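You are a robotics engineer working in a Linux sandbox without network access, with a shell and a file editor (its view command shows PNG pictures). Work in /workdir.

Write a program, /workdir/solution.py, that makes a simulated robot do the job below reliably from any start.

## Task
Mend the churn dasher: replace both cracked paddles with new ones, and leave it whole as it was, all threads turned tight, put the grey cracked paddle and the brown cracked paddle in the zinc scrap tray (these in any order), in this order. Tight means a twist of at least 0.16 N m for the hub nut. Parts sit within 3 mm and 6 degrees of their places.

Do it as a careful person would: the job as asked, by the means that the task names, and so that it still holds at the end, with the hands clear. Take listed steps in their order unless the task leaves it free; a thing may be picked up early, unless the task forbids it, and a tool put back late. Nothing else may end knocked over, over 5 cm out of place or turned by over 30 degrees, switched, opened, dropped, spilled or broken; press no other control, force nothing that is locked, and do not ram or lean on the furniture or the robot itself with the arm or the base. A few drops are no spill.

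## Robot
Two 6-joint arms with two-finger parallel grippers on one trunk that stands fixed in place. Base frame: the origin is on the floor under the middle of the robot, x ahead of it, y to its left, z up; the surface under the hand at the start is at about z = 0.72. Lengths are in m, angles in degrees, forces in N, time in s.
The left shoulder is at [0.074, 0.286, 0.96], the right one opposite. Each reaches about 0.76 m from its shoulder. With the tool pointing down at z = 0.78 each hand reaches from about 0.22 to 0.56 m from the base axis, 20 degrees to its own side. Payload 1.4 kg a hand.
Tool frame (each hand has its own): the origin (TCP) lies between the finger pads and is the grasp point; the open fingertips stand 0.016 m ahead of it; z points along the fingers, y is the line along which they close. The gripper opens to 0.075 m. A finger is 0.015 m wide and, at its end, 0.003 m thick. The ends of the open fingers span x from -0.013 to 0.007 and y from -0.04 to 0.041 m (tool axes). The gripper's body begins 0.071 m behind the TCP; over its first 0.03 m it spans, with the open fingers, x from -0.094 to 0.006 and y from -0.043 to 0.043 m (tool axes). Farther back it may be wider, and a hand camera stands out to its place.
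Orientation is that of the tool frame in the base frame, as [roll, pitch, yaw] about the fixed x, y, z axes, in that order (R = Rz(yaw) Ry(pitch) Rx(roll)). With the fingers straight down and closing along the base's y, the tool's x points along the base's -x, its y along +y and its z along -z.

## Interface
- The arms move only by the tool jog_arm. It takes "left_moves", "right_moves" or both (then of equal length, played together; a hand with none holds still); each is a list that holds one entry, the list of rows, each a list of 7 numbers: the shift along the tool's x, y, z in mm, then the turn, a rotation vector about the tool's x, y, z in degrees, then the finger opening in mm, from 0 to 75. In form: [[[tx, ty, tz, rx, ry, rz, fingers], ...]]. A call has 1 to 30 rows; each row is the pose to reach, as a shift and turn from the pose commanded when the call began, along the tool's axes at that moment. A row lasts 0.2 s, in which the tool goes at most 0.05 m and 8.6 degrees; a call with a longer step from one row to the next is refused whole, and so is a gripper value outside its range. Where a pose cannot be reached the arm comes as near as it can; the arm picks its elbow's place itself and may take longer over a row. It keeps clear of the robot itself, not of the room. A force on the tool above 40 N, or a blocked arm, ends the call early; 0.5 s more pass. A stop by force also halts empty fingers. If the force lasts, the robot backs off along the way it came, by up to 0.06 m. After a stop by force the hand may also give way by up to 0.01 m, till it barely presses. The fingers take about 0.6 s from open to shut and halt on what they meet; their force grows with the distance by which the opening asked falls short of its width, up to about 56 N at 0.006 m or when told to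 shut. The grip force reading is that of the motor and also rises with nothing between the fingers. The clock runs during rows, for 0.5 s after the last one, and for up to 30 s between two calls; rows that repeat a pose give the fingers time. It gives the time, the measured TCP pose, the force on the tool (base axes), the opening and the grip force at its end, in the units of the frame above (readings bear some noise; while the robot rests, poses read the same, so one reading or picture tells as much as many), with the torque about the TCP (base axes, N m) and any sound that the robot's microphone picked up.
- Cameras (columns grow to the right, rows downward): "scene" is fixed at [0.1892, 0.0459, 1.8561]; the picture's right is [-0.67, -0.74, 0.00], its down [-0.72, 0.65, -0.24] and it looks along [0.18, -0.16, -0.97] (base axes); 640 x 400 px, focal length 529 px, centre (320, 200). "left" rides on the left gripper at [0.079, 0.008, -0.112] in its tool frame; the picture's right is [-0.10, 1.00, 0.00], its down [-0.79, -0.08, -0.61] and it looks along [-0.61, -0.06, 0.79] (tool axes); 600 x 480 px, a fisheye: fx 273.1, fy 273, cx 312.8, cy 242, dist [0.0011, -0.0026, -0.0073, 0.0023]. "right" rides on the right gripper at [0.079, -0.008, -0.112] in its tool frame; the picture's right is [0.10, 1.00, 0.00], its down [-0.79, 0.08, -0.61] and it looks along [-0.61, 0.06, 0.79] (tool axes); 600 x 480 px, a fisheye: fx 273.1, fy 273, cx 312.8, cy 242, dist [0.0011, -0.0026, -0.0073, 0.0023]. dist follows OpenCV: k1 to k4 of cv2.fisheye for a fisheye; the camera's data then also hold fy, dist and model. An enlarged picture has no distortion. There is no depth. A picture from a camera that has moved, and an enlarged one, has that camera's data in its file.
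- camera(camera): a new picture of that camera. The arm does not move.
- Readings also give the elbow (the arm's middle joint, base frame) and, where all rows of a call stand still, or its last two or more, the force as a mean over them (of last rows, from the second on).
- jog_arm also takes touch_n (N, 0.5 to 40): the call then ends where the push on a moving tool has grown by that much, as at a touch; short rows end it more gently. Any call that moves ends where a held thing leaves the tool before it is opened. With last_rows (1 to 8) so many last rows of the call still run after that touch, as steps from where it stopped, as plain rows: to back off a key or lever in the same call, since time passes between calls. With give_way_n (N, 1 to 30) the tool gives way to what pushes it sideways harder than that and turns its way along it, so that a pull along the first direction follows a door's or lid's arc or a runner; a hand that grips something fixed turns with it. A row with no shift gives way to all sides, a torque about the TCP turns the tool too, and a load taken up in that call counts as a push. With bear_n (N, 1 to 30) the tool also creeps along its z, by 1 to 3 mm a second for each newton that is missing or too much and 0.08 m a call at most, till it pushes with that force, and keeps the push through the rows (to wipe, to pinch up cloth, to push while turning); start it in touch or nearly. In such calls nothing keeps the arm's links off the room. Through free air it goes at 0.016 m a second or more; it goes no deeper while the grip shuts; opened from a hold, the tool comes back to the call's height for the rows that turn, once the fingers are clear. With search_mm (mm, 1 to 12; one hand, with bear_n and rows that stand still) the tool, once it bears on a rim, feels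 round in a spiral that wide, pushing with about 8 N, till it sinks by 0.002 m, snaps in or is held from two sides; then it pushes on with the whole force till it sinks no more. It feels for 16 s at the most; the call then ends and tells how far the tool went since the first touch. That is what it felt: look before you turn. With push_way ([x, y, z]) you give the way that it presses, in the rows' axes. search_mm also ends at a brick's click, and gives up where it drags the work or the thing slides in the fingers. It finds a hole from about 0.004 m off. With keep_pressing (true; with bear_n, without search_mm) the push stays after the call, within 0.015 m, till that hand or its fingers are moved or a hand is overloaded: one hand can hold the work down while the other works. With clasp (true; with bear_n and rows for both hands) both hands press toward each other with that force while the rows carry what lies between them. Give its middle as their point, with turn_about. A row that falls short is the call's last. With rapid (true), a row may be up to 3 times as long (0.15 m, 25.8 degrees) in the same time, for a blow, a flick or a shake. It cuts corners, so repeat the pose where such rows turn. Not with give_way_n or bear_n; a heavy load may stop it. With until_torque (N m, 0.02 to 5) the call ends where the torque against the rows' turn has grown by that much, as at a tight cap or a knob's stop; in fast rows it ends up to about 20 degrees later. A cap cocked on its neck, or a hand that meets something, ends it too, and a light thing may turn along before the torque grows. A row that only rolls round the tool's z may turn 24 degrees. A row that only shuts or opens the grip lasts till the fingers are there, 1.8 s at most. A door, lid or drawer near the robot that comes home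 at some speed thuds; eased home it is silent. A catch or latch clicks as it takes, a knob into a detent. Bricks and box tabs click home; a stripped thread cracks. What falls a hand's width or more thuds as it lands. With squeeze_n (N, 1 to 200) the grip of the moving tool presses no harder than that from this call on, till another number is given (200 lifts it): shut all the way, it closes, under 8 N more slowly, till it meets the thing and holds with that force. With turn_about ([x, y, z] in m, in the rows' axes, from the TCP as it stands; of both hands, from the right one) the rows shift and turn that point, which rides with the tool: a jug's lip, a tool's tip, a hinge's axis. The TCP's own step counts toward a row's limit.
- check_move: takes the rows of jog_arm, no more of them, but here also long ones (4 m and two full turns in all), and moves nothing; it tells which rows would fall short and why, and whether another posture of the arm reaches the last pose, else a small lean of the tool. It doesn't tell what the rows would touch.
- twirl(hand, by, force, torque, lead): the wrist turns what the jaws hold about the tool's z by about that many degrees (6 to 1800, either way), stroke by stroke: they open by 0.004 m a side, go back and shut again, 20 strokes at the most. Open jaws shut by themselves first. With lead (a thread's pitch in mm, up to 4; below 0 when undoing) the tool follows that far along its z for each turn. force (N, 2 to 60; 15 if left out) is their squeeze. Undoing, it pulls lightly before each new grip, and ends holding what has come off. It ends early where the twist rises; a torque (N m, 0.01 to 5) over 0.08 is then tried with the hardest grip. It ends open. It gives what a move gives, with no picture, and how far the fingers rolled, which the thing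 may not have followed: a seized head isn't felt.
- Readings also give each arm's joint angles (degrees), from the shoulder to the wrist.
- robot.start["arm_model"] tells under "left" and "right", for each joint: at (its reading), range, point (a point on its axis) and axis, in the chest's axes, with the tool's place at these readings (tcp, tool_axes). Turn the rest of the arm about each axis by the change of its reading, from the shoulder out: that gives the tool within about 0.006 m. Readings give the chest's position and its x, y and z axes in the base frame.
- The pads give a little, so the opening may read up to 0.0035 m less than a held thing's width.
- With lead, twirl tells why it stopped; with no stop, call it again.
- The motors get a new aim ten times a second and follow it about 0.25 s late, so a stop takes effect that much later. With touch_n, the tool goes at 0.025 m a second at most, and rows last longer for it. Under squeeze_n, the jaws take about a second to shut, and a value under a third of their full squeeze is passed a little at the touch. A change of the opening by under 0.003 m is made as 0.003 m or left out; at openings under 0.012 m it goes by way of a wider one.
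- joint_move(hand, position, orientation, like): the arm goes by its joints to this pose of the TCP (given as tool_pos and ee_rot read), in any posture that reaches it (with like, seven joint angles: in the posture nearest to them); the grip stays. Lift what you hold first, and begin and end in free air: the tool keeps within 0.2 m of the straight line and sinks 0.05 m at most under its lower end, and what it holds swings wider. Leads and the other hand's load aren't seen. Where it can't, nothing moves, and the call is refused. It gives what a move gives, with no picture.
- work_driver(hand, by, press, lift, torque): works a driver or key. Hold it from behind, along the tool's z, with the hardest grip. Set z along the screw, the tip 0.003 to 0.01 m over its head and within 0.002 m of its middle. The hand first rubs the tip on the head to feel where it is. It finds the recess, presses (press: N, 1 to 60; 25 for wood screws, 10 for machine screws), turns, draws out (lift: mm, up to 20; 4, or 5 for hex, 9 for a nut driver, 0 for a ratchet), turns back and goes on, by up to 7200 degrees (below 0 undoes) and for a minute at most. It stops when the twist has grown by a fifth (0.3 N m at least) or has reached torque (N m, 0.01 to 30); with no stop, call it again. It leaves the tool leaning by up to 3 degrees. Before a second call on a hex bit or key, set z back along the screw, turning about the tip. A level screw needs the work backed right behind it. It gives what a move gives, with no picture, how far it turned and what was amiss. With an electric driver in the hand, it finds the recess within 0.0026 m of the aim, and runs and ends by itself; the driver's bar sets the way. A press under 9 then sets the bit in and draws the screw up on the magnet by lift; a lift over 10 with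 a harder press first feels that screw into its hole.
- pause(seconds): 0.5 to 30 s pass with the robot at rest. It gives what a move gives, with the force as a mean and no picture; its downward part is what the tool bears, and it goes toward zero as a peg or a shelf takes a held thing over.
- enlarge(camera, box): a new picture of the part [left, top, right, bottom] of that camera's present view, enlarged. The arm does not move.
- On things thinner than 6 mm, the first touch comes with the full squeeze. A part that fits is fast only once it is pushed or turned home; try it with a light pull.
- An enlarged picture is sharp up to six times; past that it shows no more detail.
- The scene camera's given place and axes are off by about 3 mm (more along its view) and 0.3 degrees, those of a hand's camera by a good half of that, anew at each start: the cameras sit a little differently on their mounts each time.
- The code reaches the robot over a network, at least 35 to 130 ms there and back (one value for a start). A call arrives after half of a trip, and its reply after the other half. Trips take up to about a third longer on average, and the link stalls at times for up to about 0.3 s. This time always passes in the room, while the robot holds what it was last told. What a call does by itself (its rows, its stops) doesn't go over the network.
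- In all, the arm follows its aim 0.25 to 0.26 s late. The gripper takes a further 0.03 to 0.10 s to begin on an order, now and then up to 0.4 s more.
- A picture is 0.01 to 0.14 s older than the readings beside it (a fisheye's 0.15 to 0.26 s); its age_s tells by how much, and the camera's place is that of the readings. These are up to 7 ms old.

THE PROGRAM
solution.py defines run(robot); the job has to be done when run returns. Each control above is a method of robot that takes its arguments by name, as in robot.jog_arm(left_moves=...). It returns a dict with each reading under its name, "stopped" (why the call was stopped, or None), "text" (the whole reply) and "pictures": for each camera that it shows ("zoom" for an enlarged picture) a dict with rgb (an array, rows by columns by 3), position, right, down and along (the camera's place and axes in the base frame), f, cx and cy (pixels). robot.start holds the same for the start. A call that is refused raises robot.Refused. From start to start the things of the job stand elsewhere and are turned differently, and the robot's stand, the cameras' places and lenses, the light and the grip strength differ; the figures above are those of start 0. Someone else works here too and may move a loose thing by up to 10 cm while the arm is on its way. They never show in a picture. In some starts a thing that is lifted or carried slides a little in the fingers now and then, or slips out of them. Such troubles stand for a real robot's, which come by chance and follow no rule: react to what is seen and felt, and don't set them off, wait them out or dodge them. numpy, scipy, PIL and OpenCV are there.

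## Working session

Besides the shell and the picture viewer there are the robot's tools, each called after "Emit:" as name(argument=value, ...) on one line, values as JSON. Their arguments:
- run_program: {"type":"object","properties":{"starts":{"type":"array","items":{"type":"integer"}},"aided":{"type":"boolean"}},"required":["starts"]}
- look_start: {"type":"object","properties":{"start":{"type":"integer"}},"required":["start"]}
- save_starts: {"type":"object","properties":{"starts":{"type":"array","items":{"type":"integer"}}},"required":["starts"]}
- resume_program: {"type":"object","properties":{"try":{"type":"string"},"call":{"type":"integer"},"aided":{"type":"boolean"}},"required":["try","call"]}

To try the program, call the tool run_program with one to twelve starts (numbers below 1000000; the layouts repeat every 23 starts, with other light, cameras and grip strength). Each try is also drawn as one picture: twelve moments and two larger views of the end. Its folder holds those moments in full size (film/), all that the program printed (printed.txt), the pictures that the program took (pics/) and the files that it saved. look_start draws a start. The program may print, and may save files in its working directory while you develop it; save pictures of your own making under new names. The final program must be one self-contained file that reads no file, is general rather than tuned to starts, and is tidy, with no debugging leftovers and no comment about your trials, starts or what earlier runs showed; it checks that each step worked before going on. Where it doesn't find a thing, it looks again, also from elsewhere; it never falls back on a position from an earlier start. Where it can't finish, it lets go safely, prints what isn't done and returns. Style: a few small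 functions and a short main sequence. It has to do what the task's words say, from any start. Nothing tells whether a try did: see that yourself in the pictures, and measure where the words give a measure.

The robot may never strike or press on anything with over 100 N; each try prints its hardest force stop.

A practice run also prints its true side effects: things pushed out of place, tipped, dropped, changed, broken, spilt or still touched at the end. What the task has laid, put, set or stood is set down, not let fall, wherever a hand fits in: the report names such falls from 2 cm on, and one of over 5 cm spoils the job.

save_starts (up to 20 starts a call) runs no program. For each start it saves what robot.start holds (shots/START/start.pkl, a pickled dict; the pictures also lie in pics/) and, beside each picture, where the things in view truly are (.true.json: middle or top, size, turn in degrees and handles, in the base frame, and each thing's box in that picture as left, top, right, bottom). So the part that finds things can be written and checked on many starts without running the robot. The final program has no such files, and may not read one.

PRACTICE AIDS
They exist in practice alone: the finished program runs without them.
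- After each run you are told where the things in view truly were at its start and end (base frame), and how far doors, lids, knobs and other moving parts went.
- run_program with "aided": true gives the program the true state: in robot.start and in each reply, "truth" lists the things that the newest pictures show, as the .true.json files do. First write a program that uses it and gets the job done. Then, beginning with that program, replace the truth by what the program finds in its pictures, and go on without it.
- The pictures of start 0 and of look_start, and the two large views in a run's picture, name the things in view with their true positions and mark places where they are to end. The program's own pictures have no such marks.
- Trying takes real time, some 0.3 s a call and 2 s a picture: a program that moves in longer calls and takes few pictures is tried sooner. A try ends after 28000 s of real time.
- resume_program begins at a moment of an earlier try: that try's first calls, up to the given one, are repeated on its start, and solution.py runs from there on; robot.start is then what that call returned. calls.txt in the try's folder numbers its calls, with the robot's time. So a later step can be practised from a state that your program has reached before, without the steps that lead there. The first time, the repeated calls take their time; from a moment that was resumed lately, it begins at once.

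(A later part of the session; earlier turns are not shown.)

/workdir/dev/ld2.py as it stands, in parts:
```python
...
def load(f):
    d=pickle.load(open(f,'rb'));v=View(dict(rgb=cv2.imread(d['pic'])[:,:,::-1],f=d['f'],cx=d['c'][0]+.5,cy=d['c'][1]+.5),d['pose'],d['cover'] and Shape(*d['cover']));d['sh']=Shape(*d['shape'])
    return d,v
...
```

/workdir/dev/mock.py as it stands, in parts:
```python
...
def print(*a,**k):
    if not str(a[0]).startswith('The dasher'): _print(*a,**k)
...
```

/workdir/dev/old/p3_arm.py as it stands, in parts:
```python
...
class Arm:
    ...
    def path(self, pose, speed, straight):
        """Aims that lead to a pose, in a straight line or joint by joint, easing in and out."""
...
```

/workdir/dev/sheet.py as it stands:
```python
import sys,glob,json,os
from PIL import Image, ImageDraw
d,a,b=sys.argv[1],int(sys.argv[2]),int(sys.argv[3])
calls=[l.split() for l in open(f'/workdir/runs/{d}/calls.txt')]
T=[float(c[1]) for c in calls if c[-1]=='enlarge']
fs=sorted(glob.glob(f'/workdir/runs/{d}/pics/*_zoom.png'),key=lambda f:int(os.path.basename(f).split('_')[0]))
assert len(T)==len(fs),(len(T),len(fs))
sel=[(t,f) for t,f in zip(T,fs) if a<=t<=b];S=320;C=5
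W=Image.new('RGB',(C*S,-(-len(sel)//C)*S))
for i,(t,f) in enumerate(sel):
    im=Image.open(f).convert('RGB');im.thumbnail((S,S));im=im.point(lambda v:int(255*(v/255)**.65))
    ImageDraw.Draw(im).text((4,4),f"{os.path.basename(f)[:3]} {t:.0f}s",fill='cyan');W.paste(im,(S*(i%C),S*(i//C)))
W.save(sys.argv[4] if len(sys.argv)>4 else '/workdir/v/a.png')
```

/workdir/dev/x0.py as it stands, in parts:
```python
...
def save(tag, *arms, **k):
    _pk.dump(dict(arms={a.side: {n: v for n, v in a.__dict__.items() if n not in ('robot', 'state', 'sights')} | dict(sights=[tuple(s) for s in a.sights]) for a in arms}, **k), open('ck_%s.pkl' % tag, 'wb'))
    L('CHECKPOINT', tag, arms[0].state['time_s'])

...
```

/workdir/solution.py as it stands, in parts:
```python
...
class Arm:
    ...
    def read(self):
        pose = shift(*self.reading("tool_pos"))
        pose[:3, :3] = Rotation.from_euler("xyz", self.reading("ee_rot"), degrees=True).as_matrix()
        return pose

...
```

Emit:
run_program(starts=[272,273,274,275,276,277,278,279,280,281,282,283])

```text
start 272: the program ran to its end; ended at 626 s after 355 calls; force stops 0; side effects: none; picture: runs/029_start272/film.png
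truly, at the start (base frame, m): paddle middle [0.54, 0.298, 0.777], turned -2.0 degrees; paddle middle [0.487, -0.212, 0.809], turned -45.0 degrees; paddle middle [0.487, -0.148, 0.809], turned 45.0 degrees; paddle middle [0.538, 0.238, 0.777], turned -2.0 degrees; hub nut middle [0.455, -0.18, 0.866], turned -90.0 degrees; cracked paddle middle [0.423, -0.212, 0.809], turned -135.0 degrees; cracked paddle middle [0.423, -0.148, 0.809], turned 135.0 degrees; scrap tray top [0.513, 0.08, 0.724], turned 158.0 degrees; paddle rest middle [0.539, 0.268, 0.737], turned -92.0 degrees; dasher hub middle [0.455, -0.18, 0.795], turned -90.0 degrees
truly, at the end (base frame, m): paddle middle [0.424, -0.148, 0.809], turned 135.0 degrees; paddle middle [0.487, -0.212, 0.809], turned -45.0 degrees; paddle middle [0.487, -0.148, 0.809], turned 45.0 degrees; paddle middle [0.423, -0.212, 0.809], turned -135.0 degrees; hub nut middle [0.455, -0.18, 0.865], turned -156.0 degrees; cracked paddle middle [0.557, 0.071, 0.73], turned -36.0 degrees; cracked paddle middle [0.479, 0.102, 0.73], turned -22.0 degrees; scrap tray top [0.514, 0.08, 0.724], turned 158.0 degrees; dasher hub middle [0.455, -0.18, 0.795], turned -90.0 degrees
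The dasher is mended and the cracked paddles lie in the tray.

start 273: the program ran to its end; ended at 710 s after 411 calls; force stops 0; side effects: none; picture: runs/029_start273/film.png
truly, at the start (base frame, m): paddle middle [0.475, 0.321, 0.777], turned -13.0 degrees; paddle middle [0.537, -0.162, 0.809], turned -45.0 degrees; paddle middle [0.537, -0.098, 0.809], turned 45.0 degrees; paddle middle [0.461, 0.262, 0.777], turned -13.0 degrees; hub nut middle [0.505, -0.13, 0.866], turned -90.0 degrees; cracked paddle middle [0.473, -0.162, 0.809], turned -135.0 degrees; cracked paddle middle [0.473, -0.098, 0.809], turned 135.0 degrees; scrap tray top [0.501, 0.078, 0.724], turned 36.0 degrees; zinc scrap tray middle [0.501, 0.078, 0.735], turned 36.0 degrees; paddle rest middle [0.468, 0.291, 0.737], turned -103.0 degrees; dasher hub middle [0.505, -0.13, 0.795], turned -90.0 degrees
truly, at the end (base frame, m): paddle middle [0.474, -0.098, 0.809], turned 135.0 degrees; paddle middle [0.537, -0.162, 0.809], turned -45.0 degrees; paddle middle [0.537, -0.098, 0.809], turned 45.0 degrees; paddle middle [0.474, -0.162, 0.809], turned -135.0 degrees; hub nut middle [0.505, -0.13, 0.865], turned 138.0 degrees; cracked paddle middle [0.527, 0.103, 0.73], turned 36.0 degrees; cracked paddle middle [0.463, 0.06, 0.73], turned 36.0 degrees; scrap tray top [0.503, 0.078, 0.724], turned 36.0 degrees; paddle rest middle [0.468, 0.291, 0.737], turned -103.0 degrees
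The dasher is mended and the cracked paddles lie in the tray.

start 274: the program ran to its end; ended at 661 s after 386 calls; force stops 0; side effects: none; picture: runs/029_start274/film.png
truly, at the start (base frame, m): paddle middle [0.456, 0.316, 0.777], turned -1.0 degrees; paddle middle [0.487, -0.212, 0.809], turned -45.0 degrees; paddle middle [0.487, -0.148, 0.809], turned 45.0 degrees; paddle middle [0.455, 0.256, 0.777], turned -1.0 degrees; hub nut middle [0.455, -0.18, 0.866], turned -90.0 degrees; cracked paddle middle [0.423, -0.212, 0.809], turned -135.0 degrees; cracked paddle middle [0.423, -0.148, 0.809], turned 135.0 degrees; scrap tray top [0.477, 0.08, 0.724], turned -109.0 degrees; zinc scrap tray middle [0.477, 0.08, 0.735], turned -109.0 degrees; paddle rest middle [0.456, 0.286, 0.737], turned -91.0 degrees; dasher hub middle [0.455, -0.18, 0.795], turned -90.0 degrees
truly, at the end (base frame, m): paddle middle [0.424, -0.148, 0.809], turned 135.0 degrees; paddle middle [0.487, -0.212, 0.809], turned -45.0 degrees; paddle middle [0.487, -0.148, 0.809], turned 45.0 degrees; paddle middle [0.423, -0.211, 0.809], turned -135.0 degrees; hub nut middle [0.455, -0.18, 0.866], turned -147.0 degrees; cracked paddle middle [0.488, 0.12, 0.73], turned -109.0 degrees; cracked paddle middle [0.464, 0.041, 0.73], turned 70.0 degrees; scrap tray top [0.477, 0.08, 0.724], turned -109.0 degrees; paddle rest middle [0.456, 0.286, 0.737], turned -91.0 degrees; dasher hub middle [0.455, -0.18, 0.795], turned -90.0 degrees
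The dasher is mended and the cracked paddles lie in the tray.

start 275: the program ran to its end; ended at 694 s after 410 calls; force stops 0; side effects: none; picture: runs/029_start275/film.png
truly, at the start (base frame, m): paddle middle [0.532, 0.409, 0.777], turned 19.0 degrees; paddle middle [0.537, -0.162, 0.809], turned -45.0 degrees; paddle middle [0.537, -0.098, 0.809], turned 45.0 degrees; paddle middle [0.552, 0.352, 0.777], turned 19.0 degrees; hub nut middle [0.505, -0.13, 0.866], turned -90.0 degrees; cracked paddle middle [0.473, -0.162, 0.809], turned -135.0 degrees; cracked paddle middle [0.473, -0.098, 0.809], turned 135.0 degrees; scrap tray top [0.47, 0.082, 0.724], turned 14.0 degrees; zinc scrap tray middle [0.47, 0.082, 0.735], turned 14.0 degrees; dasher hub middle [0.505, -0.13, 0.795], turned -90.0 degrees; paddle rest middle [0.542, 0.38, 0.737], turned -71.0 degrees
truly, at the end (base frame, m): paddle middle [0.473, -0.098, 0.809], turned 135.0 degrees; paddle middle [0.537, -0.162, 0.809], turned -45.0 degrees; paddle middle [0.537, -0.099, 0.809], turned 45.0 degrees; paddle middle [0.473, -0.162, 0.809], turned -135.0 degrees; hub nut middle [0.505, -0.13, 0.865], turned 157.0 degrees; cracked paddle middle [0.435, 0.062, 0.73], turned -166.0 degrees; cracked paddle middle [0.504, 0.117, 0.73], turned -166.0 degrees; scrap tray top [0.468, 0.08, 0.724], turned 14.0 degrees; paddle rest middle [0.542, 0.38, 0.737], turned -71.0 degrees
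The dasher is mended and the cracked paddles lie in the tray.

start 276: the program ran to its end; ended at 661 s after 394 calls; force stops 0; side effects: none; picture: runs/029_start276/film.png
truly, at the start (base frame, m): paddle middle [0.385, 0.294, 0.777], turned -17.0 degrees; paddle middle [0.537, -0.262, 0.809], turned -45.0 degrees; paddle middle [0.537, -0.198, 0.809], turned 45.0 degrees; paddle middle [0.367, 0.237, 0.777], turned -17.0 degrees; hub nut middle [0.505, -0.23, 0.866], turned -90.0 degrees; cracked paddle middle [0.473, -0.262, 0.809], turned -135.0 degrees; cracked paddle middle [0.473, -0.198, 0.809], turned 135.0 degrees; scrap tray top [0.575, -0.013, 0.724], turned 56.0 degrees; dasher hub middle [0.505, -0.23, 0.795], turned -90.0 degrees; paddle rest middle [0.376, 0.265, 0.737], turned -107.0 degrees; zinc scrap tray middle [0.575, -0.013, 0.735], turned 56.0 degrees
truly, at the end (base frame, m): paddle middle [0.474, -0.198, 0.809], turned 135.0 degrees; paddle middle [0.536, -0.262, 0.809], turned -45.0 degrees; paddle middle [0.537, -0.198, 0.809], turned 45.0 degrees; paddle middle [0.473, -0.262, 0.809], turned -135.0 degrees; hub nut middle [0.505, -0.23, 0.866], turned 128.0 degrees; cracked paddle middle [0.602, 0.018, 0.73], turned 56.0 degrees; cracked paddle middle [0.564, -0.048, 0.73], turned -124.0 degrees; scrap tray top [0.575, -0.015, 0.724], turned 56.0 degrees; paddle rest middle [0.375, 0.263, 0.737], turned -107.0 degrees; dasher hub middle [0.505, -0.23, 0.795], turned -90.0 degrees
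The dasher is mended and the cracked paddles lie in the tray.

start 277: the program ran to its end; ended at 651 s after 376 calls; force stops 0; side effects: none; picture: runs/029_start277/film.png
truly, at the start (base frame, m): paddle middle [0.506, 0.214, 0.777], turned -31.0 degrees; paddle middle [0.487, -0.362, 0.809], turned -45.0 degrees; paddle middle [0.487, -0.298, 0.809], turned 45.0 degrees; paddle middle [0.475, 0.163, 0.777], turned -31.0 degrees; hub nut middle [0.455, -0.33, 0.866], turned -90.0 degrees; cracked paddle middle [0.423, -0.362, 0.809], turned -135.0 degrees; cracked paddle middle [0.423, -0.298, 0.809], turned 135.0 degrees; scrap tray top [0.583, -0.128, 0.724], turned 86.0 degrees; paddle rest middle [0.49, 0.188, 0.737], turned -121.0 degrees; dasher hub middle [0.455, -0.33, 0.795], turned -90.0 degrees
truly, at the end (base frame, m): paddle middle [0.424, -0.298, 0.809], turned 135.0 degrees; paddle middle [0.487, -0.362, 0.809], turned -45.0 degrees; paddle middle [0.487, -0.298, 0.809], turned 45.0 degrees; paddle middle [0.423, -0.361, 0.809], turned -135.0 degrees; hub nut middle [0.455, -0.33, 0.866], turned -109.0 degrees; cracked paddle middle [0.593, -0.163, 0.73], turned -94.0 degrees; cracked paddle middle [0.582, -0.084, 0.73], turned -92.0 degrees; scrap tray top [0.588, -0.126, 0.724], turned 87.0 degrees; dasher hub middle [0.455, -0.33, 0.795], turned -90.0 degrees; green t-shirt middle [0.411, 0.775, 0.722], its own corners (two of the hem, then the upper outer ends) [[0.18, 0.942, 0.722], [0.18, 0.609, 0.722], [0.526, 0.523, 0.723], [0.526, 1.027, 0.723]], the middle of its top edge [0.614, 0.775, 0.722], 100% lying open
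The dasher is mended and the cracked paddles lie in the tray.

start 278: the program ran to its end; ended at 646 s after 373 calls; force stops 0; side effects: none; picture: runs/029_start278/film.png
truly, at the start (base frame, m): paddle middle [0.487, 0.169, 0.777], turned 13.0 degrees; paddle middle [0.537, -0.362, 0.809], turned -45.0 degrees; paddle middle [0.537, -0.298, 0.809], turned 45.0 degrees; paddle middle [0.5, 0.111, 0.777], turned 13.0 degrees; hub nut middle [0.505, -0.33, 0.866], turned -90.0 degrees; cracked paddle middle [0.473, -0.362, 0.809], turned -135.0 degrees; cracked paddle middle [0.473, -0.298, 0.809], turned 135.0 degrees; scrap tray top [0.486, -0.121, 0.724], turned -113.0 degrees; paddle rest middle [0.493, 0.14, 0.737], turned -77.0 degrees; dasher hub middle [0.505, -0.33, 0.795], turned -90.0 degrees
truly, at the end (base frame, m): paddle middle [0.474, -0.298, 0.809], turned 135.0 degrees; paddle middle [0.537, -0.362, 0.809], turned -45.0 degrees; paddle middle [0.537, -0.298, 0.809], turned 45.0 degrees; paddle middle [0.474, -0.362, 0.809], turned -135.0 degrees; hub nut middle [0.505, -0.33, 0.866], turned -110.0 degrees; cracked paddle middle [0.475, -0.15, 0.73], turned 67.0 degrees; cracked paddle middle [0.502, -0.079, 0.73], turned -113.0 degrees; scrap tray top [0.486, -0.121, 0.724], turned -113.0 degrees; dasher hub middle [0.505, -0.33, 0.795], turned -90.0 degrees; green t-shirt middle [0.461, 0.775, 0.722], its own corners (two of the hem, then the upper outer ends) [[0.23, 0.942, 0.722], [0.23, 0.609, 0.722], [0.576, 0.523, 0.723], [0.576, 1.027, 0.723]], the middle of its top edge [0.664, 0.775, 0.722], 100% lying open
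The dasher is mended and the cracked paddles lie in the tray.

start 279: the program ran to its end; ended at 665 s after 365 calls; force stops 0; side effects: none; picture: runs/029_start279/film.png
truly, at the start (base frame, m): paddle middle [0.539, 0.236, 0.777], turned -23.0 degrees; paddle middle [0.487, -0.262, 0.809], turned -45.0 degrees; paddle middle [0.487, -0.198, 0.809], turned 45.0 degrees; paddle middle [0.516, 0.18, 0.777], turned -23.0 degrees; hub nut middle [0.455, -0.23, 0.866], turned -90.0 degrees; cracked paddle middle [0.423, -0.262, 0.809], turned -135.0 degrees; cracked paddle middle [0.423, -0.198, 0.809], turned 135.0 degrees; scrap tray top [0.315, -0.016, 0.724], turned -143.0 degrees; paddle rest middle [0.527, 0.208, 0.737], turned -113.0 degrees; dasher hub middle [0.455, -0.23, 0.795], turned -90.0 degrees
truly, at the end (base frame, m): paddle middle [0.423, -0.198, 0.809], turned 135.0 degrees; paddle middle [0.487, -0.262, 0.809], turned -45.0 degrees; paddle middle [0.487, -0.198, 0.809], turned 45.0 degrees; paddle middle [0.423, -0.262, 0.809], turned -135.0 degrees; hub nut middle [0.455, -0.23, 0.865], turned -163.0 degrees; cracked paddle middle [0.278, -0.03, 0.73], turned 37.0 degrees; cracked paddle middle [0.351, 0.008, 0.73], turned 37.0 degrees; scrap tray top [0.319, -0.012, 0.724], turned -142.0 degrees; dasher hub middle [0.455, -0.23, 0.795], turned -90.0 degrees
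The dasher is mended and the cracked paddles lie in the tray.

start 280: the program ran to its end; ended at 665 s after 373 calls; force stops 0; side effects: none; picture: runs/029_start280/film.png
truly, at the start (base frame, m): paddle middle [0.513, 0.265, 0.777], turned 3.0 degrees; paddle middle [0.487, -0.312, 0.809], turned -45.0 degrees; paddle middle [0.487, -0.248, 0.809], turned 45.0 degrees; paddle middle [0.516, 0.205, 0.777], turned 3.0 degrees; hub nut middle [0.455, -0.28, 0.866], turned -90.0 degrees; cracked paddle middle [0.423, -0.312, 0.809], turned -135.0 degrees; cracked paddle middle [0.423, -0.248, 0.809], turned 135.0 degrees; scrap tray top [0.464, -0.053, 0.724], turned -135.0 degrees; paddle rest middle [0.514, 0.235, 0.737], turned -87.0 degrees; dasher hub middle [0.455, -0.28, 0.795], turned -90.0 degrees
truly, at the end (base frame, m): paddle middle [0.424, -0.248, 0.809], turned 135.0 degrees; paddle middle [0.487, -0.312, 0.809], turned -45.0 degrees; paddle middle [0.487, -0.248, 0.809], turned 45.0 degrees; paddle middle [0.424, -0.312, 0.809], turned -135.0 degrees; hub nut middle [0.455, -0.28, 0.865], turned -64.0 degrees; cracked paddle middle [0.429, -0.086, 0.73], turned 45.0 degrees; cracked paddle middle [0.495, -0.037, 0.73], turned -135.0 degrees; scrap tray top [0.464, -0.053, 0.724], turned -135.0 degrees; dasher hub middle [0.455, -0.28, 0.795], turned -90.0 degrees; green t-shirt middle [0.411, 0.825, 0.722], its own corners (two of the hem, then the upper outer ends) [[0.18, 0.992, 0.722], [0.18, 0.659, 0.722], [0.526, 0.573, 0.723], [0.526, 1.077, 0.723]], the middle of its top edge [0.614, 0.825, 0.722], 100% lying open
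The dasher is mended and the cracked paddles lie in the tray.

start 281: the program ran to its end; ended at 682 s after 406 calls; force stops 0; side effects: none; picture: runs/029_start281/film.png
truly, at the start (base frame, m): paddle middle [0.518, 0.263, 0.777], turned 14.0 degrees; paddle middle [0.537, -0.262, 0.809], turned -45.0 degrees; paddle middle [0.537, -0.198, 0.809], turned 45.0 degrees; paddle middle [0.532, 0.205, 0.777], turned 14.0 degrees; hub nut middle [0.505, -0.23, 0.866], turned -90.0 degrees; cracked paddle middle [0.473, -0.262, 0.809], turned -135.0 degrees; cracked paddle middle [0.473, -0.198, 0.809], turned 135.0 degrees; scrap tray top [0.521, -0.026, 0.724], turned -14.0 degrees; paddle rest middle [0.525, 0.234, 0.737], turned -76.0 degrees
truly, at the end (base frame, m): paddle middle [0.473, -0.198, 0.809], turned 135.0 degrees; paddle middle [0.537, -0.262, 0.809], turned -45.0 degrees; paddle middle [0.537, -0.198, 0.809], turned 45.0 degrees; paddle middle [0.473, -0.262, 0.809], turned -135.0 degrees; hub nut middle [0.505, -0.23, 0.865], turned 96.0 degrees; cracked paddle middle [0.479, 0.009, 0.73], turned -12.0 degrees; cracked paddle middle [0.563, -0.053, 0.73], turned 77.0 degrees; scrap tray top [0.522, -0.026, 0.724], turned -14.0 degrees; dasher hub middle [0.505, -0.23, 0.795], turned -90.0 degrees
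The dasher is mended and the cracked paddles lie in the tray.

start 282: the program ran to its end; ended at 608 s after 365 calls; force stops 0; side effects: none; picture: runs/029_start282/film.png
truly, at the start (base frame, m): paddle middle [0.575, 0.231, 0.777], turned 8.0 degrees; paddle middle [0.537, -0.312, 0.809], turned -45.0 degrees; paddle middle [0.537, -0.248, 0.809], turned 45.0 degrees; paddle middle [0.583, 0.172, 0.777], turned 8.0 degrees; hub nut middle [0.505, -0.28, 0.866], turned -90.0 degrees; cracked paddle middle [0.473, -0.312, 0.809], turned -135.0 degrees; cracked paddle middle [0.473, -0.248, 0.809], turned 135.0 degrees; scrap tray top [0.45, -0.067, 0.724], turned -108.0 degrees; paddle rest middle [0.578, 0.201, 0.737], turned -82.0 degrees; dasher hub middle [0.505, -0.28, 0.795], turned -90.0 degrees
truly, at the end (base frame, m): paddle middle [0.473, -0.248, 0.809], turned 135.0 degrees; paddle middle [0.537, -0.312, 0.809], turned -45.0 degrees; paddle middle [0.537, -0.248, 0.809], turned 45.0 degrees; paddle middle [0.473, -0.311, 0.809], turned -135.0 degrees; hub nut middle [0.505, -0.28, 0.866], turned 154.0 degrees; cracked paddle middle [0.435, -0.107, 0.73], turned 73.0 degrees; cracked paddle middle [0.472, -0.032, 0.73], turned -108.0 degrees; scrap tray top [0.452, -0.065, 0.724], turned -108.0 degrees; dasher hub middle [0.505, -0.28, 0.795], turned -90.0 degrees
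The dasher is mended and the cracked paddles lie in the tray.

start 283: the program ran to its end; ended at 642 s after 397 calls; force stops 0; side effects: none; picture: runs/029_start283/film.png
truly, at the start (base frame, m): paddle middle [0.375, 0.293, 0.777], turned 18.0 degrees; paddle middle [0.537, -0.262, 0.809], turned -45.0 degrees; paddle middle [0.537, -0.198, 0.809], turned 45.0 degrees; paddle middle [0.393, 0.236, 0.777], turned 18.0 degrees; hub nut middle [0.505, -0.23, 0.866], turned -90.0 degrees; cracked paddle middle [0.473, -0.262, 0.809], turned -135.0 degrees; cracked paddle middle [0.473, -0.198, 0.809], turned 135.0 degrees; scrap tray top [0.572, 0.014, 0.724], turned -42.0 degrees; paddle rest middle [0.384, 0.264, 0.737], turned -72.0 degrees; zinc scrap tray middle [0.572, 0.014, 0.735], turned -42.0 degrees
truly, at the end (base frame, m): paddle middle [0.473, -0.197, 0.809], turned 135.0 degrees; paddle middle [0.537, -0.262, 0.809], turned -45.0 degrees; paddle middle [0.537, -0.198, 0.809], turned 45.0 degrees; paddle middle [0.473, -0.261, 0.809], turned -135.0 degrees; hub nut middle [0.505, -0.23, 0.866], turned 160.0 degrees; cracked paddle middle [0.548, 0.032, 0.73], turned -42.0 degrees; cracked paddle middle [0.623, 0.004, 0.73], turned 137.0 degrees; scrap tray top [0.574, 0.014, 0.724], turned -42.0 degrees; paddle rest middle [0.384, 0.263, 0.737], turned -72.0 degrees; dasher hub middle [0.505, -0.23, 0.795], turned -90.0 degrees
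The dasher is mended and the cracked paddles lie in the tray.
```

```bash
cd /workdir; python3 - <<'E'
from PIL import Image, ImageDraw
import glob, json, os, numpy as np
tr={272:(.513,.08),273:(.501,.078),274:(.477,.08),275:(.47,.082),276:(.575,-.013),277:(.583,-.128),278:(.486,-.121),279:(.315,-.016),280:(.464,-.053),281:(.521,-.026),282:(.45,-.067),283:(.572,.014)}
S=260;W=Image.new('RGB',(6*S,4*S))
for i,(s,t) in enumerate(tr.items()):
    d=f'runs/029_start{s}';calls=[l.split() for l in open(d+'/calls.txt')]
    jm=[(int(c[0]),float(c[1])) for c in calls if c[-1]=='joint_move'][2:];print(s,jm)
    j=json.load(open(d+'/pics/000_scene.json'));r=np.array([*t,.73])-j['position']
    u,v=[j[c]+j['f']*(r@j[a])/(r@j['along']) for c,a in (('cx','right'),('cy','down'))]
    fs=sorted(glob.glob(d+'/film/*.png'));T=[float(os.path.basename(f)[3:-5]) for f in fs]
    k=max(n for n in range(len(T)) if T[n]<jm[-1][1]+25)
    for n,f in enumerate((fs[k],fs[-1])):
        im=Image.open(f).convert('RGB');z=im.size[0]/640;h=.3*j['f']/(r@j['along'])
        c=im.crop([int(z*a) for a in (u-h,v-h,u+h,v+h)]).resize((S,S),Image.LANCZOS).point(lambda a:int(255*(a/255)**.7))
        ImageDraw.Draw(c).text((4,4),f'{s} {os.path.basename(f)[3:-4]}',fill='cyan');W.paste(c,(S*((2*i+n)%6),S*((2*i+n)//6)))
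W.save('v/a.png')
E
```

```text
272 [(294, 534.6), (295, 535.4)]
273 [(72, 149.3), (73, 150.2), (348, 619.2), (349, 620.1)]
274 [(302, 536.3), (303, 537.1)]
275 [(122, 221.7), (123, 222.5), (344, 605.4), (345, 606.2)]
276 [(309, 539.6), (310, 540.4)]
277 [(238, 395.1), (239, 395.9), (244, 405.1), (245, 405.8), (315, 566.7), (316, 567.5)]
278 [(294, 536.2), (295, 537.0), (347, 611.1), (348, 611.9)]
279 [(152, 287.5), (153, 288.3), (183, 338.4), (184, 339.2), (302, 571.2), (303, 572.1)]
280 [(234, 403.7), (235, 404.6), (240, 411.6), (241, 412.4), (311, 572.5), (312, 573.4)]
281 [(320, 553.8), (321, 554.6)]
282 [(301, 521.7), (302, 522.5)]
283 [(336, 555.3), (337, 556.2)]
```

View /workdir/v/a.png

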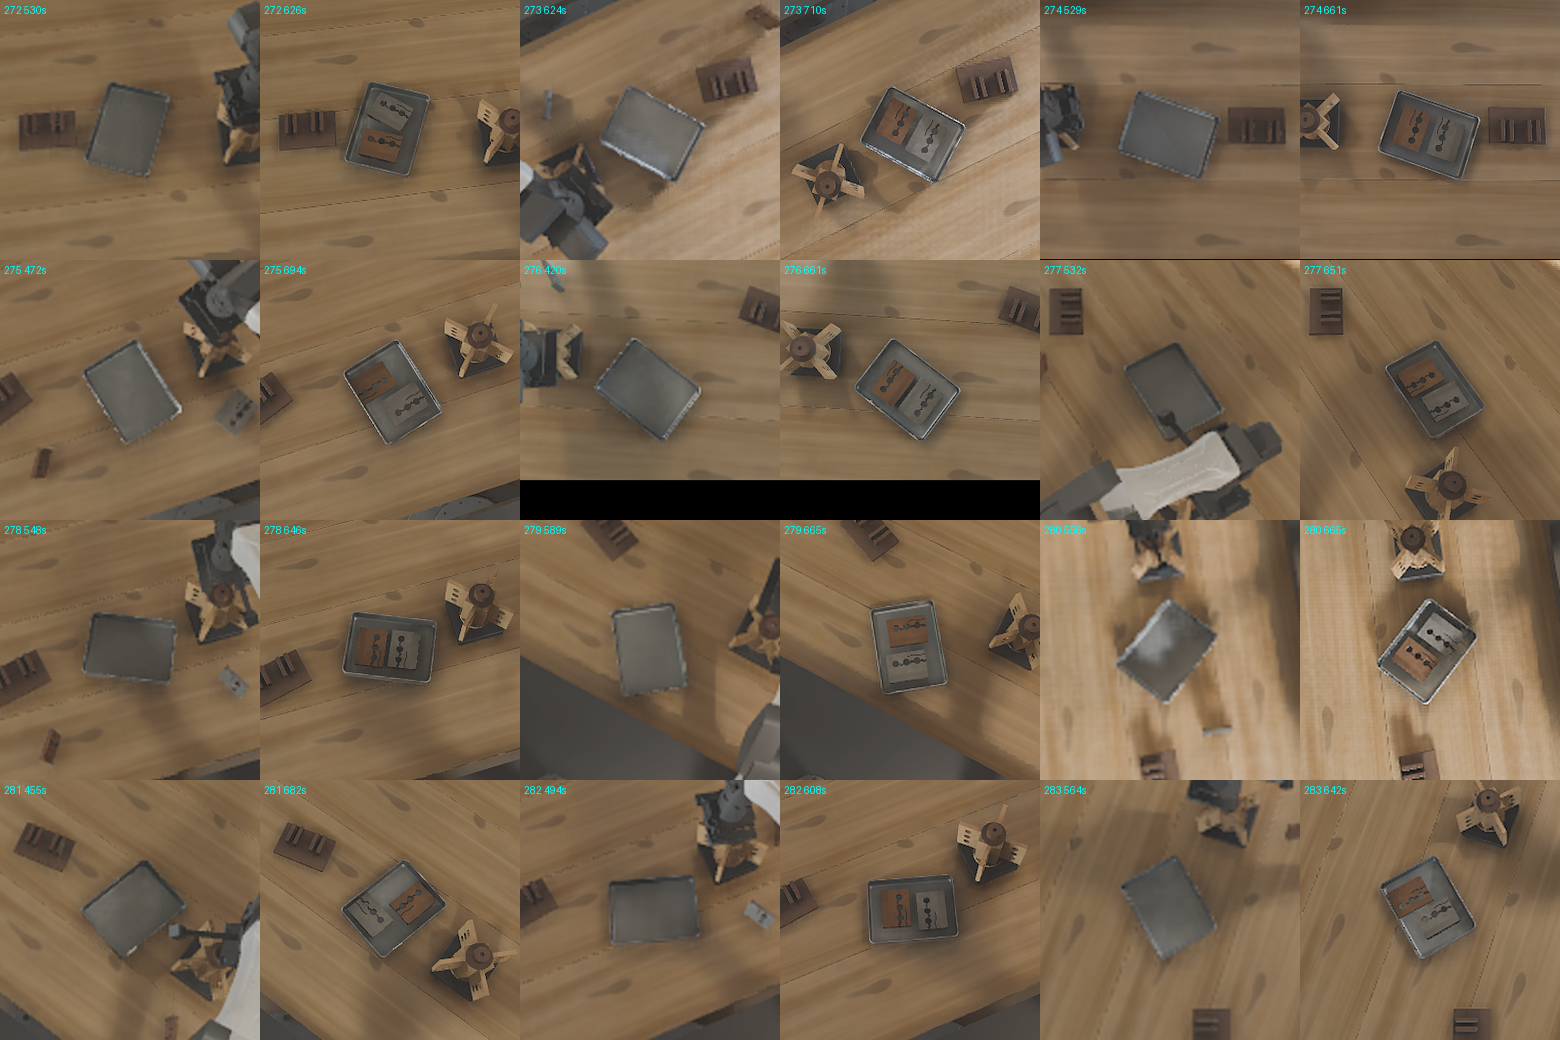

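```bash
cd /workdir; i=0; for a in "273 132 185" "275 195 250" "277 376 420" "278 592 622" "279 268 300" "279 318 350" "280 385 425"; do set -- $a; python3 dev/sheet.py 029_start$1 $2 $3 v/s$i.png; i=$((i+1)); done; python3 - <<'E'
from PIL import Image, ImageDraw
names="273 275 277 278 279a 279b 280".split()
def join(idx,out):
    ims=[Image.open(f'/workdir/v/s{i}.png') for i in idx]
    W=Image.new('RGB',(1600,sum(m.size[1]+18 for m in ims)),'red');y=0
    for i,m in zip(idx,ims): ImageDraw.Draw(W).text((4,y+3),names[i],fill='white');W.paste(m,(0,y+18));y+=m.size[1]+18
    W.save(out)
join([0,1,3],'/workdir/v/a.png');join([2,6],'/workdir/v/b.png');join([4,5],'/workdir/v/c.png')
E
sed -n 62,78p runs/029_start273/calls.txt | tr '\n' ';'; echo; sed -n 110,126p runs/029_start275/calls.txt | tr '\n' ';'; echo; sed -n 226,250p runs/029_start277/calls.txt | tr '\n' ';'; echo; sed -n 222,246p runs/029_start280/calls.txt | tr '\n' ';'; echo; sed -n 334,350p runs/029_start278/calls.txt | tr '\n' ';'; echo; sed -n 140,186p runs/029_start279/calls.txt | tr '\n' ';'
```

```text
62 128.2 s jog_arm;63 130.7 s jog_arm;64 133.0 s jog_arm;65 135.4 s jog_arm;66 138.2 s jog_arm;67 140.4 s jog_arm;68 141.9 s jog_arm;69 143.1 s jog_arm;70 144.4 s jog_arm;71 148.4 s jog_arm;72 149.3 s joint_move;73 150.2 s joint_move;74 154.6 s jog_arm;75 155.8 s pause;76 155.9 s enlarge;77 157.2 s enlarge;78 158.6 s jog_arm;
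110 202.7 s pause;111 202.7 s enlarge;112 203.9 s enlarge;113 205.6 s jog_arm;114 206.6 s jog_arm;115 208.1 s jog_arm;116 209.1 s jog_arm;117 212.1 s jog_arm;118 213.1 s pause;119 213.2 s enlarge;120 217.1 s jog_arm;121 220.9 s jog_arm;122 221.7 s joint_move;123 222.5 s joint_move;124 226.9 s jog_arm;125 228.0 s pause;126 228.0 s enlarge;
226 376.8 s enlarge;227 380.6 s jog_arm;228 381.7 s pause;229 381.8 s enlarge;230 383.2 s jog_arm;231 384.2 s jog_arm;232 385.8 s jog_arm;233 387.0 s jog_arm;234 388.1 s jog_arm;235 389.3 s jog_arm;236 390.5 s jog_arm;237 394.3 s jog_arm;238 395.1 s joint_move;239 395.9 s joint_move;240 399.4 s jog_arm;241 400.5 s pause;242 400.6 s enlarge;243 404.3 s jog_arm;244 405.1 s joint_move;245 405.8 s joint_move;246 409.4 s jog_arm;247 410.5 s pause;248 410.5 s enlarge;249 410.9 s enlarge;250 414.0 s jog_arm;
222 389.1 s jog_arm;223 390.2 s pause;224 390.4 s enlarge;225 392.1 s jog_arm;226 393.1 s jog_arm;227 394.8 s jog_arm;228 395.6 s jog_arm;229 396.8 s jog_arm;230 398.1 s jog_arm;231 399.3 s jog_arm;232 400.5 s jog_arm;233 402.8 s jog_arm;234 403.7 s joint_move;235 404.6 s joint_move;236 406.9 s jog_arm;237 408.0 s pause;238 408.1 s enlarge;239 410.7 s jog_arm;240 411.6 s joint_move;241 412.4 s joint_move;242 414.7 s jog_arm;243 415.8 s pause;244 415.9 s enlarge;245 416.3 s enlarge;246 418.7 s jog_arm;
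334 589.1 s enlarge;335 595.4 s jog_arm;336 598.6 s jog_arm;337 599.6 s pause;338 599.7 s enlarge;339 601.5 s jog_arm;340 602.2 s jog_arm;341 603.4 s jog_arm;342 604.4 s jog_arm;343 605.2 s jog_arm;344 606.4 s jog_arm;345 607.5 s jog_arm;346 610.3 s jog_arm;347 611.1 s joint_move;348 611.9 s joint_move;349 614.5 s jog_arm;350 615.6 s pause;
140 262.2 s jog_arm;141 263.1 s jog_arm;142 264.5 s jog_arm;143 265.8 s jog_arm;144 267.0 s jog_arm;145 268.1 s pause;146 268.3 s enlarge;147 271.9 s jog_arm;148 278.3 s jog_arm;149 279.4 s pause;150 279.6 s enlarge;151 286.6 s jog_arm;152 287.5 s joint_move;153 288.3 s joint_move;154 295.0 s jog_arm;155 296.1 s pause;156 296.2 s enlarge;157 298.2 s jog_arm;158 299.3 s jog_arm;159 300.9 s jog_arm;160 301.9 s jog_arm;161 303.8 s jog_arm;162 304.9 s pause;163 305.1 s enlarge;164 311.2 s jog_arm;165 312.3 s pause;166 312.5 s enlarge;167 313.3 s enlarge;168 315.2 s jog_arm;169 316.0 s jog_arm;170 317.4 s jog_arm;171 318.5 s jog_arm;172 322.2 s jog_arm;173 324.1 s jog_arm;174 326.2 s jog_arm;175 327.1 s jog_arm;176 328.1 s jog_arm;177 329.4 s jog_arm;178 330.7 s jog_arm;179 331.9 s pause;180 332.0 s enlarge;181 333.6 s enlarge;182 337.5 s jog_arm;183 338.4 s joint_move;184 339.2 s joint_move;185 342.9 s jog_arm;186 344.0 s pause;
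```

View /workdir/v/a.png

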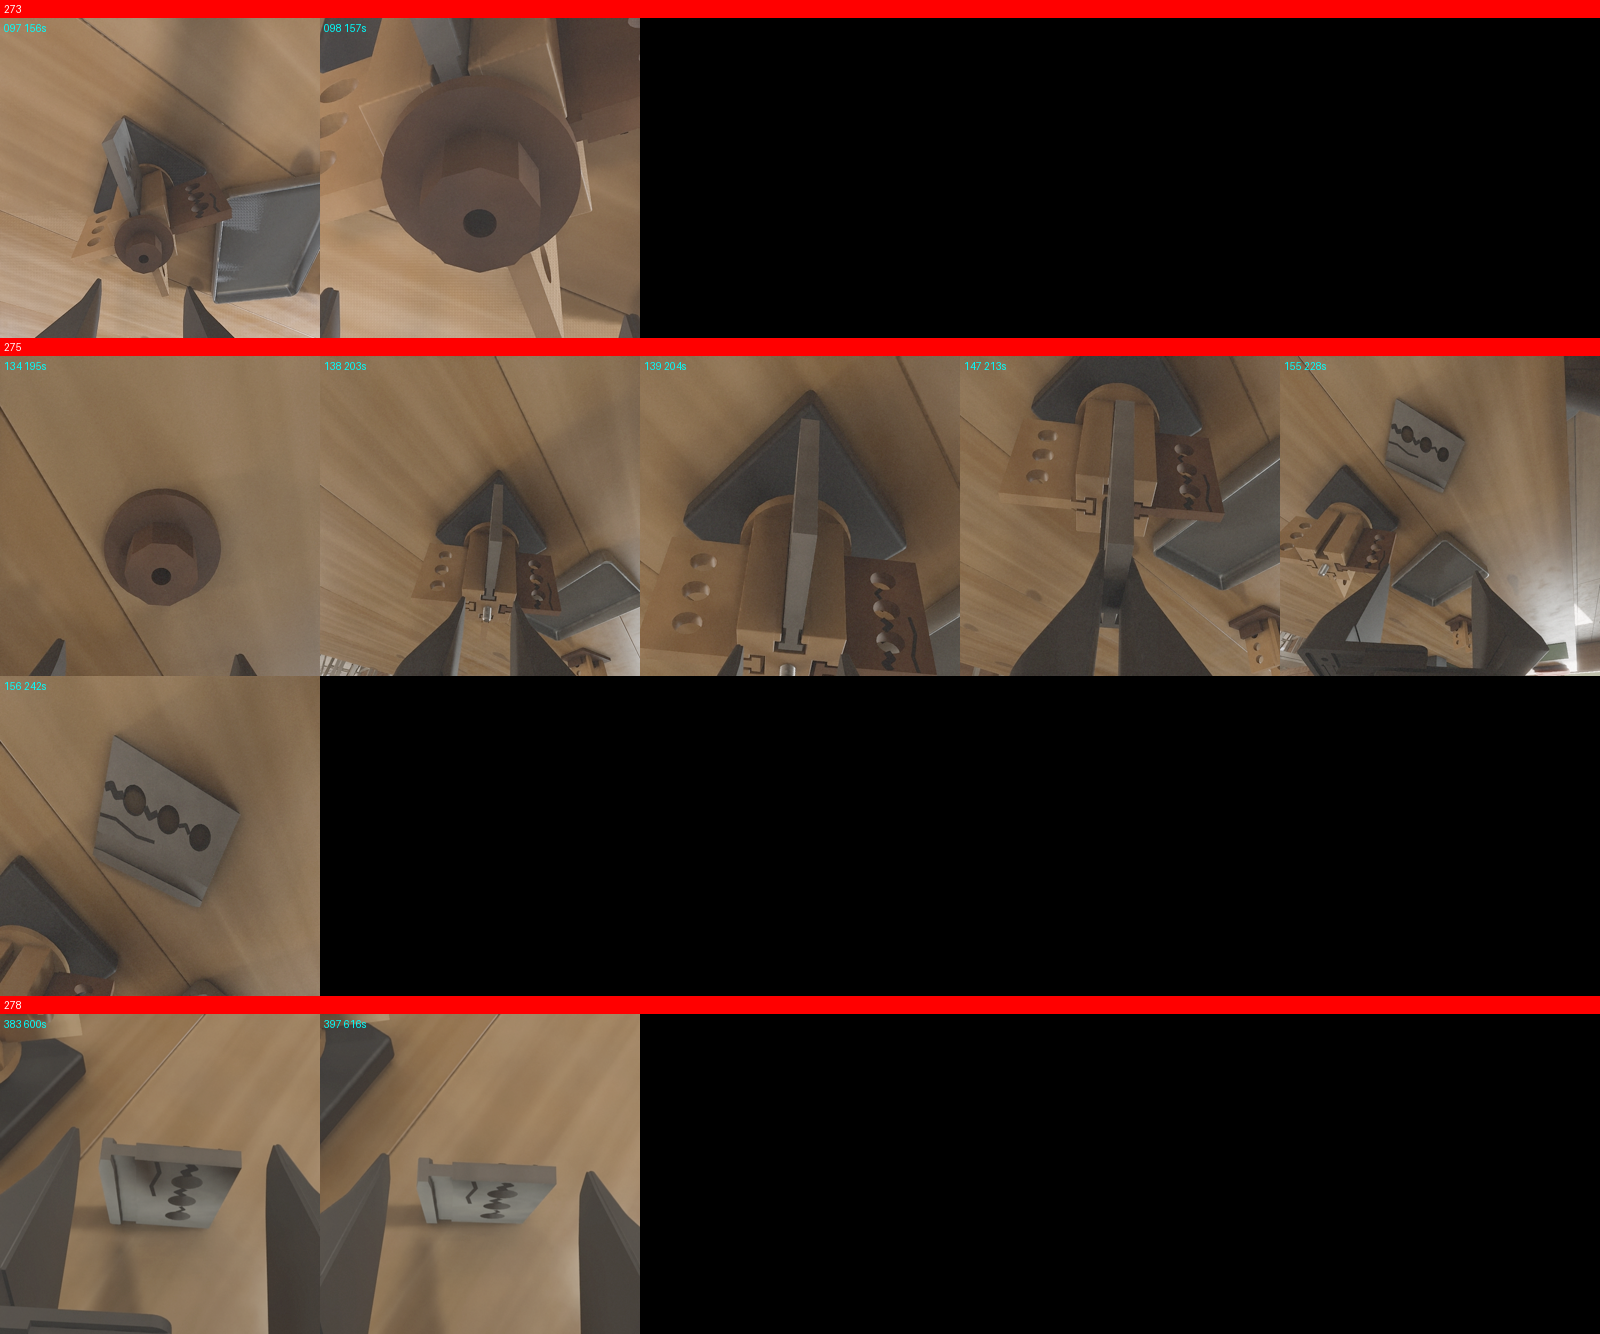

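View /workdir/v/b.png

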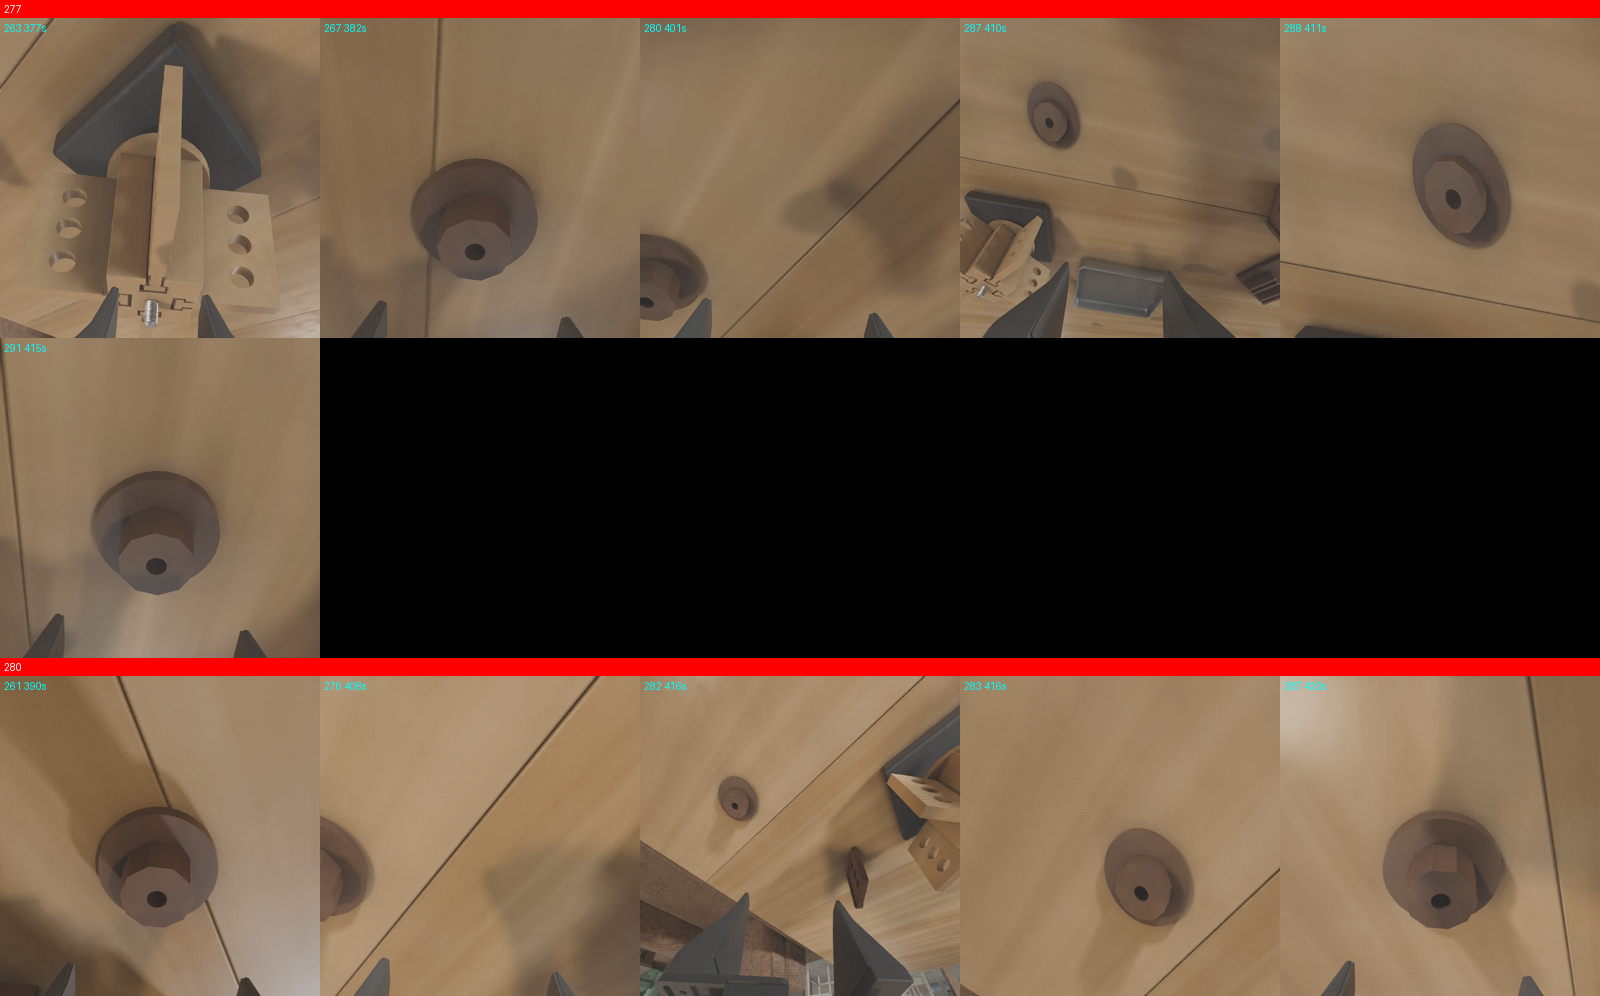

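View /workdir/v/c.png

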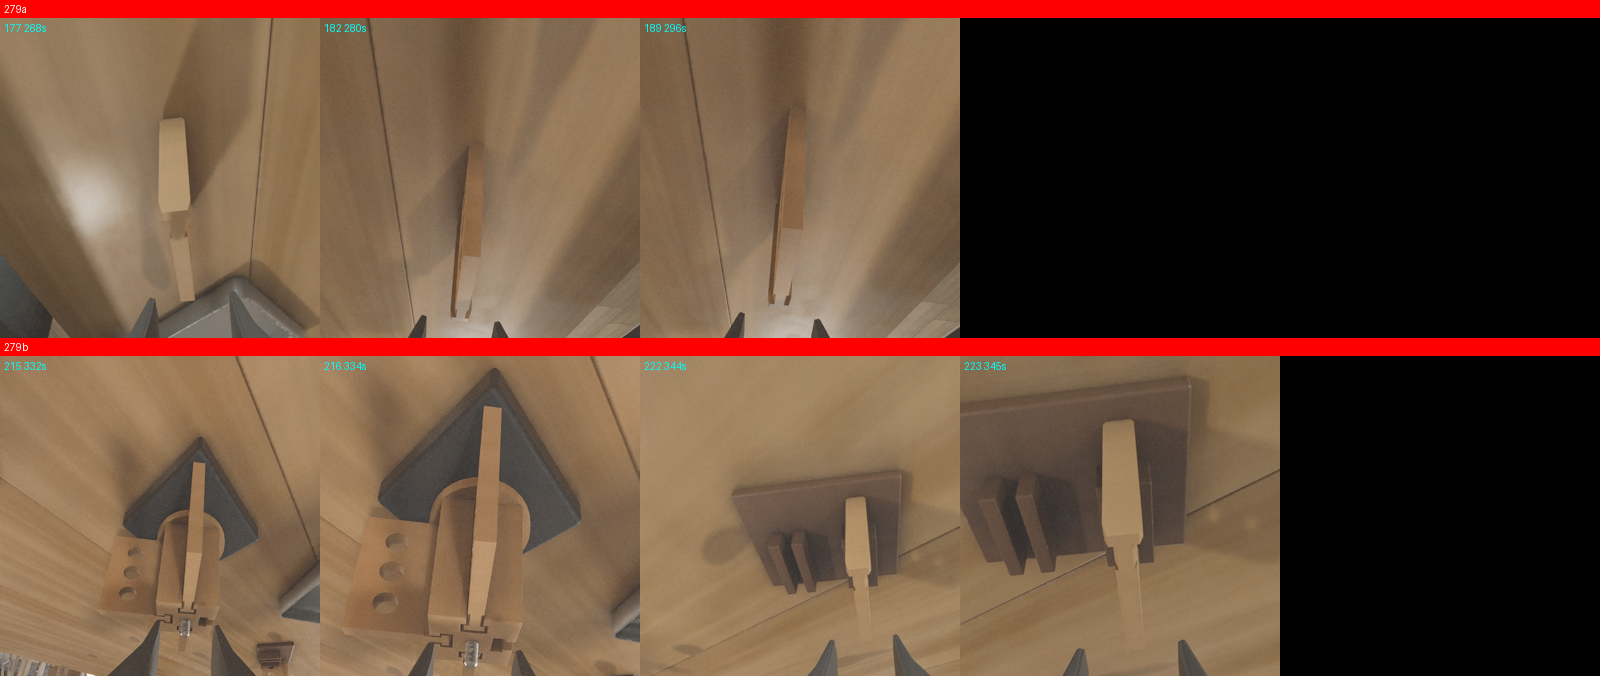

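```bash
cd /workdir && md5sum solution.py dev/old/v12/solution_final.py && python3 -c "import ast;ast.parse(open('solution.py').read());print('parses')" && wc -l solution.py && grep -nE "open\(|pickle|imread|imwrite|truth|np\.load|np\.save" solution.py; grep -nE "0\.32|TIGHT|TWIST" solution.py
```

```text
f1b54783c5d7e187717eb3965ec0cc61  solution.py
f1b54783c5d7e187717eb3965ec0cc61  dev/old/v12/solution_final.py
parses
1425 solution.py
931:        spots = sorted(product((0.32, 0.52), (-0.4, -0.2, 0, 0.2, 0.4)), key=lambda spot: norm(spot - last))
1255:    pose, axis, wanted = arm.pose, shift(*bench.hub.pose[:2, 3]), np.median(twists or [0.15]) + 0.32
```

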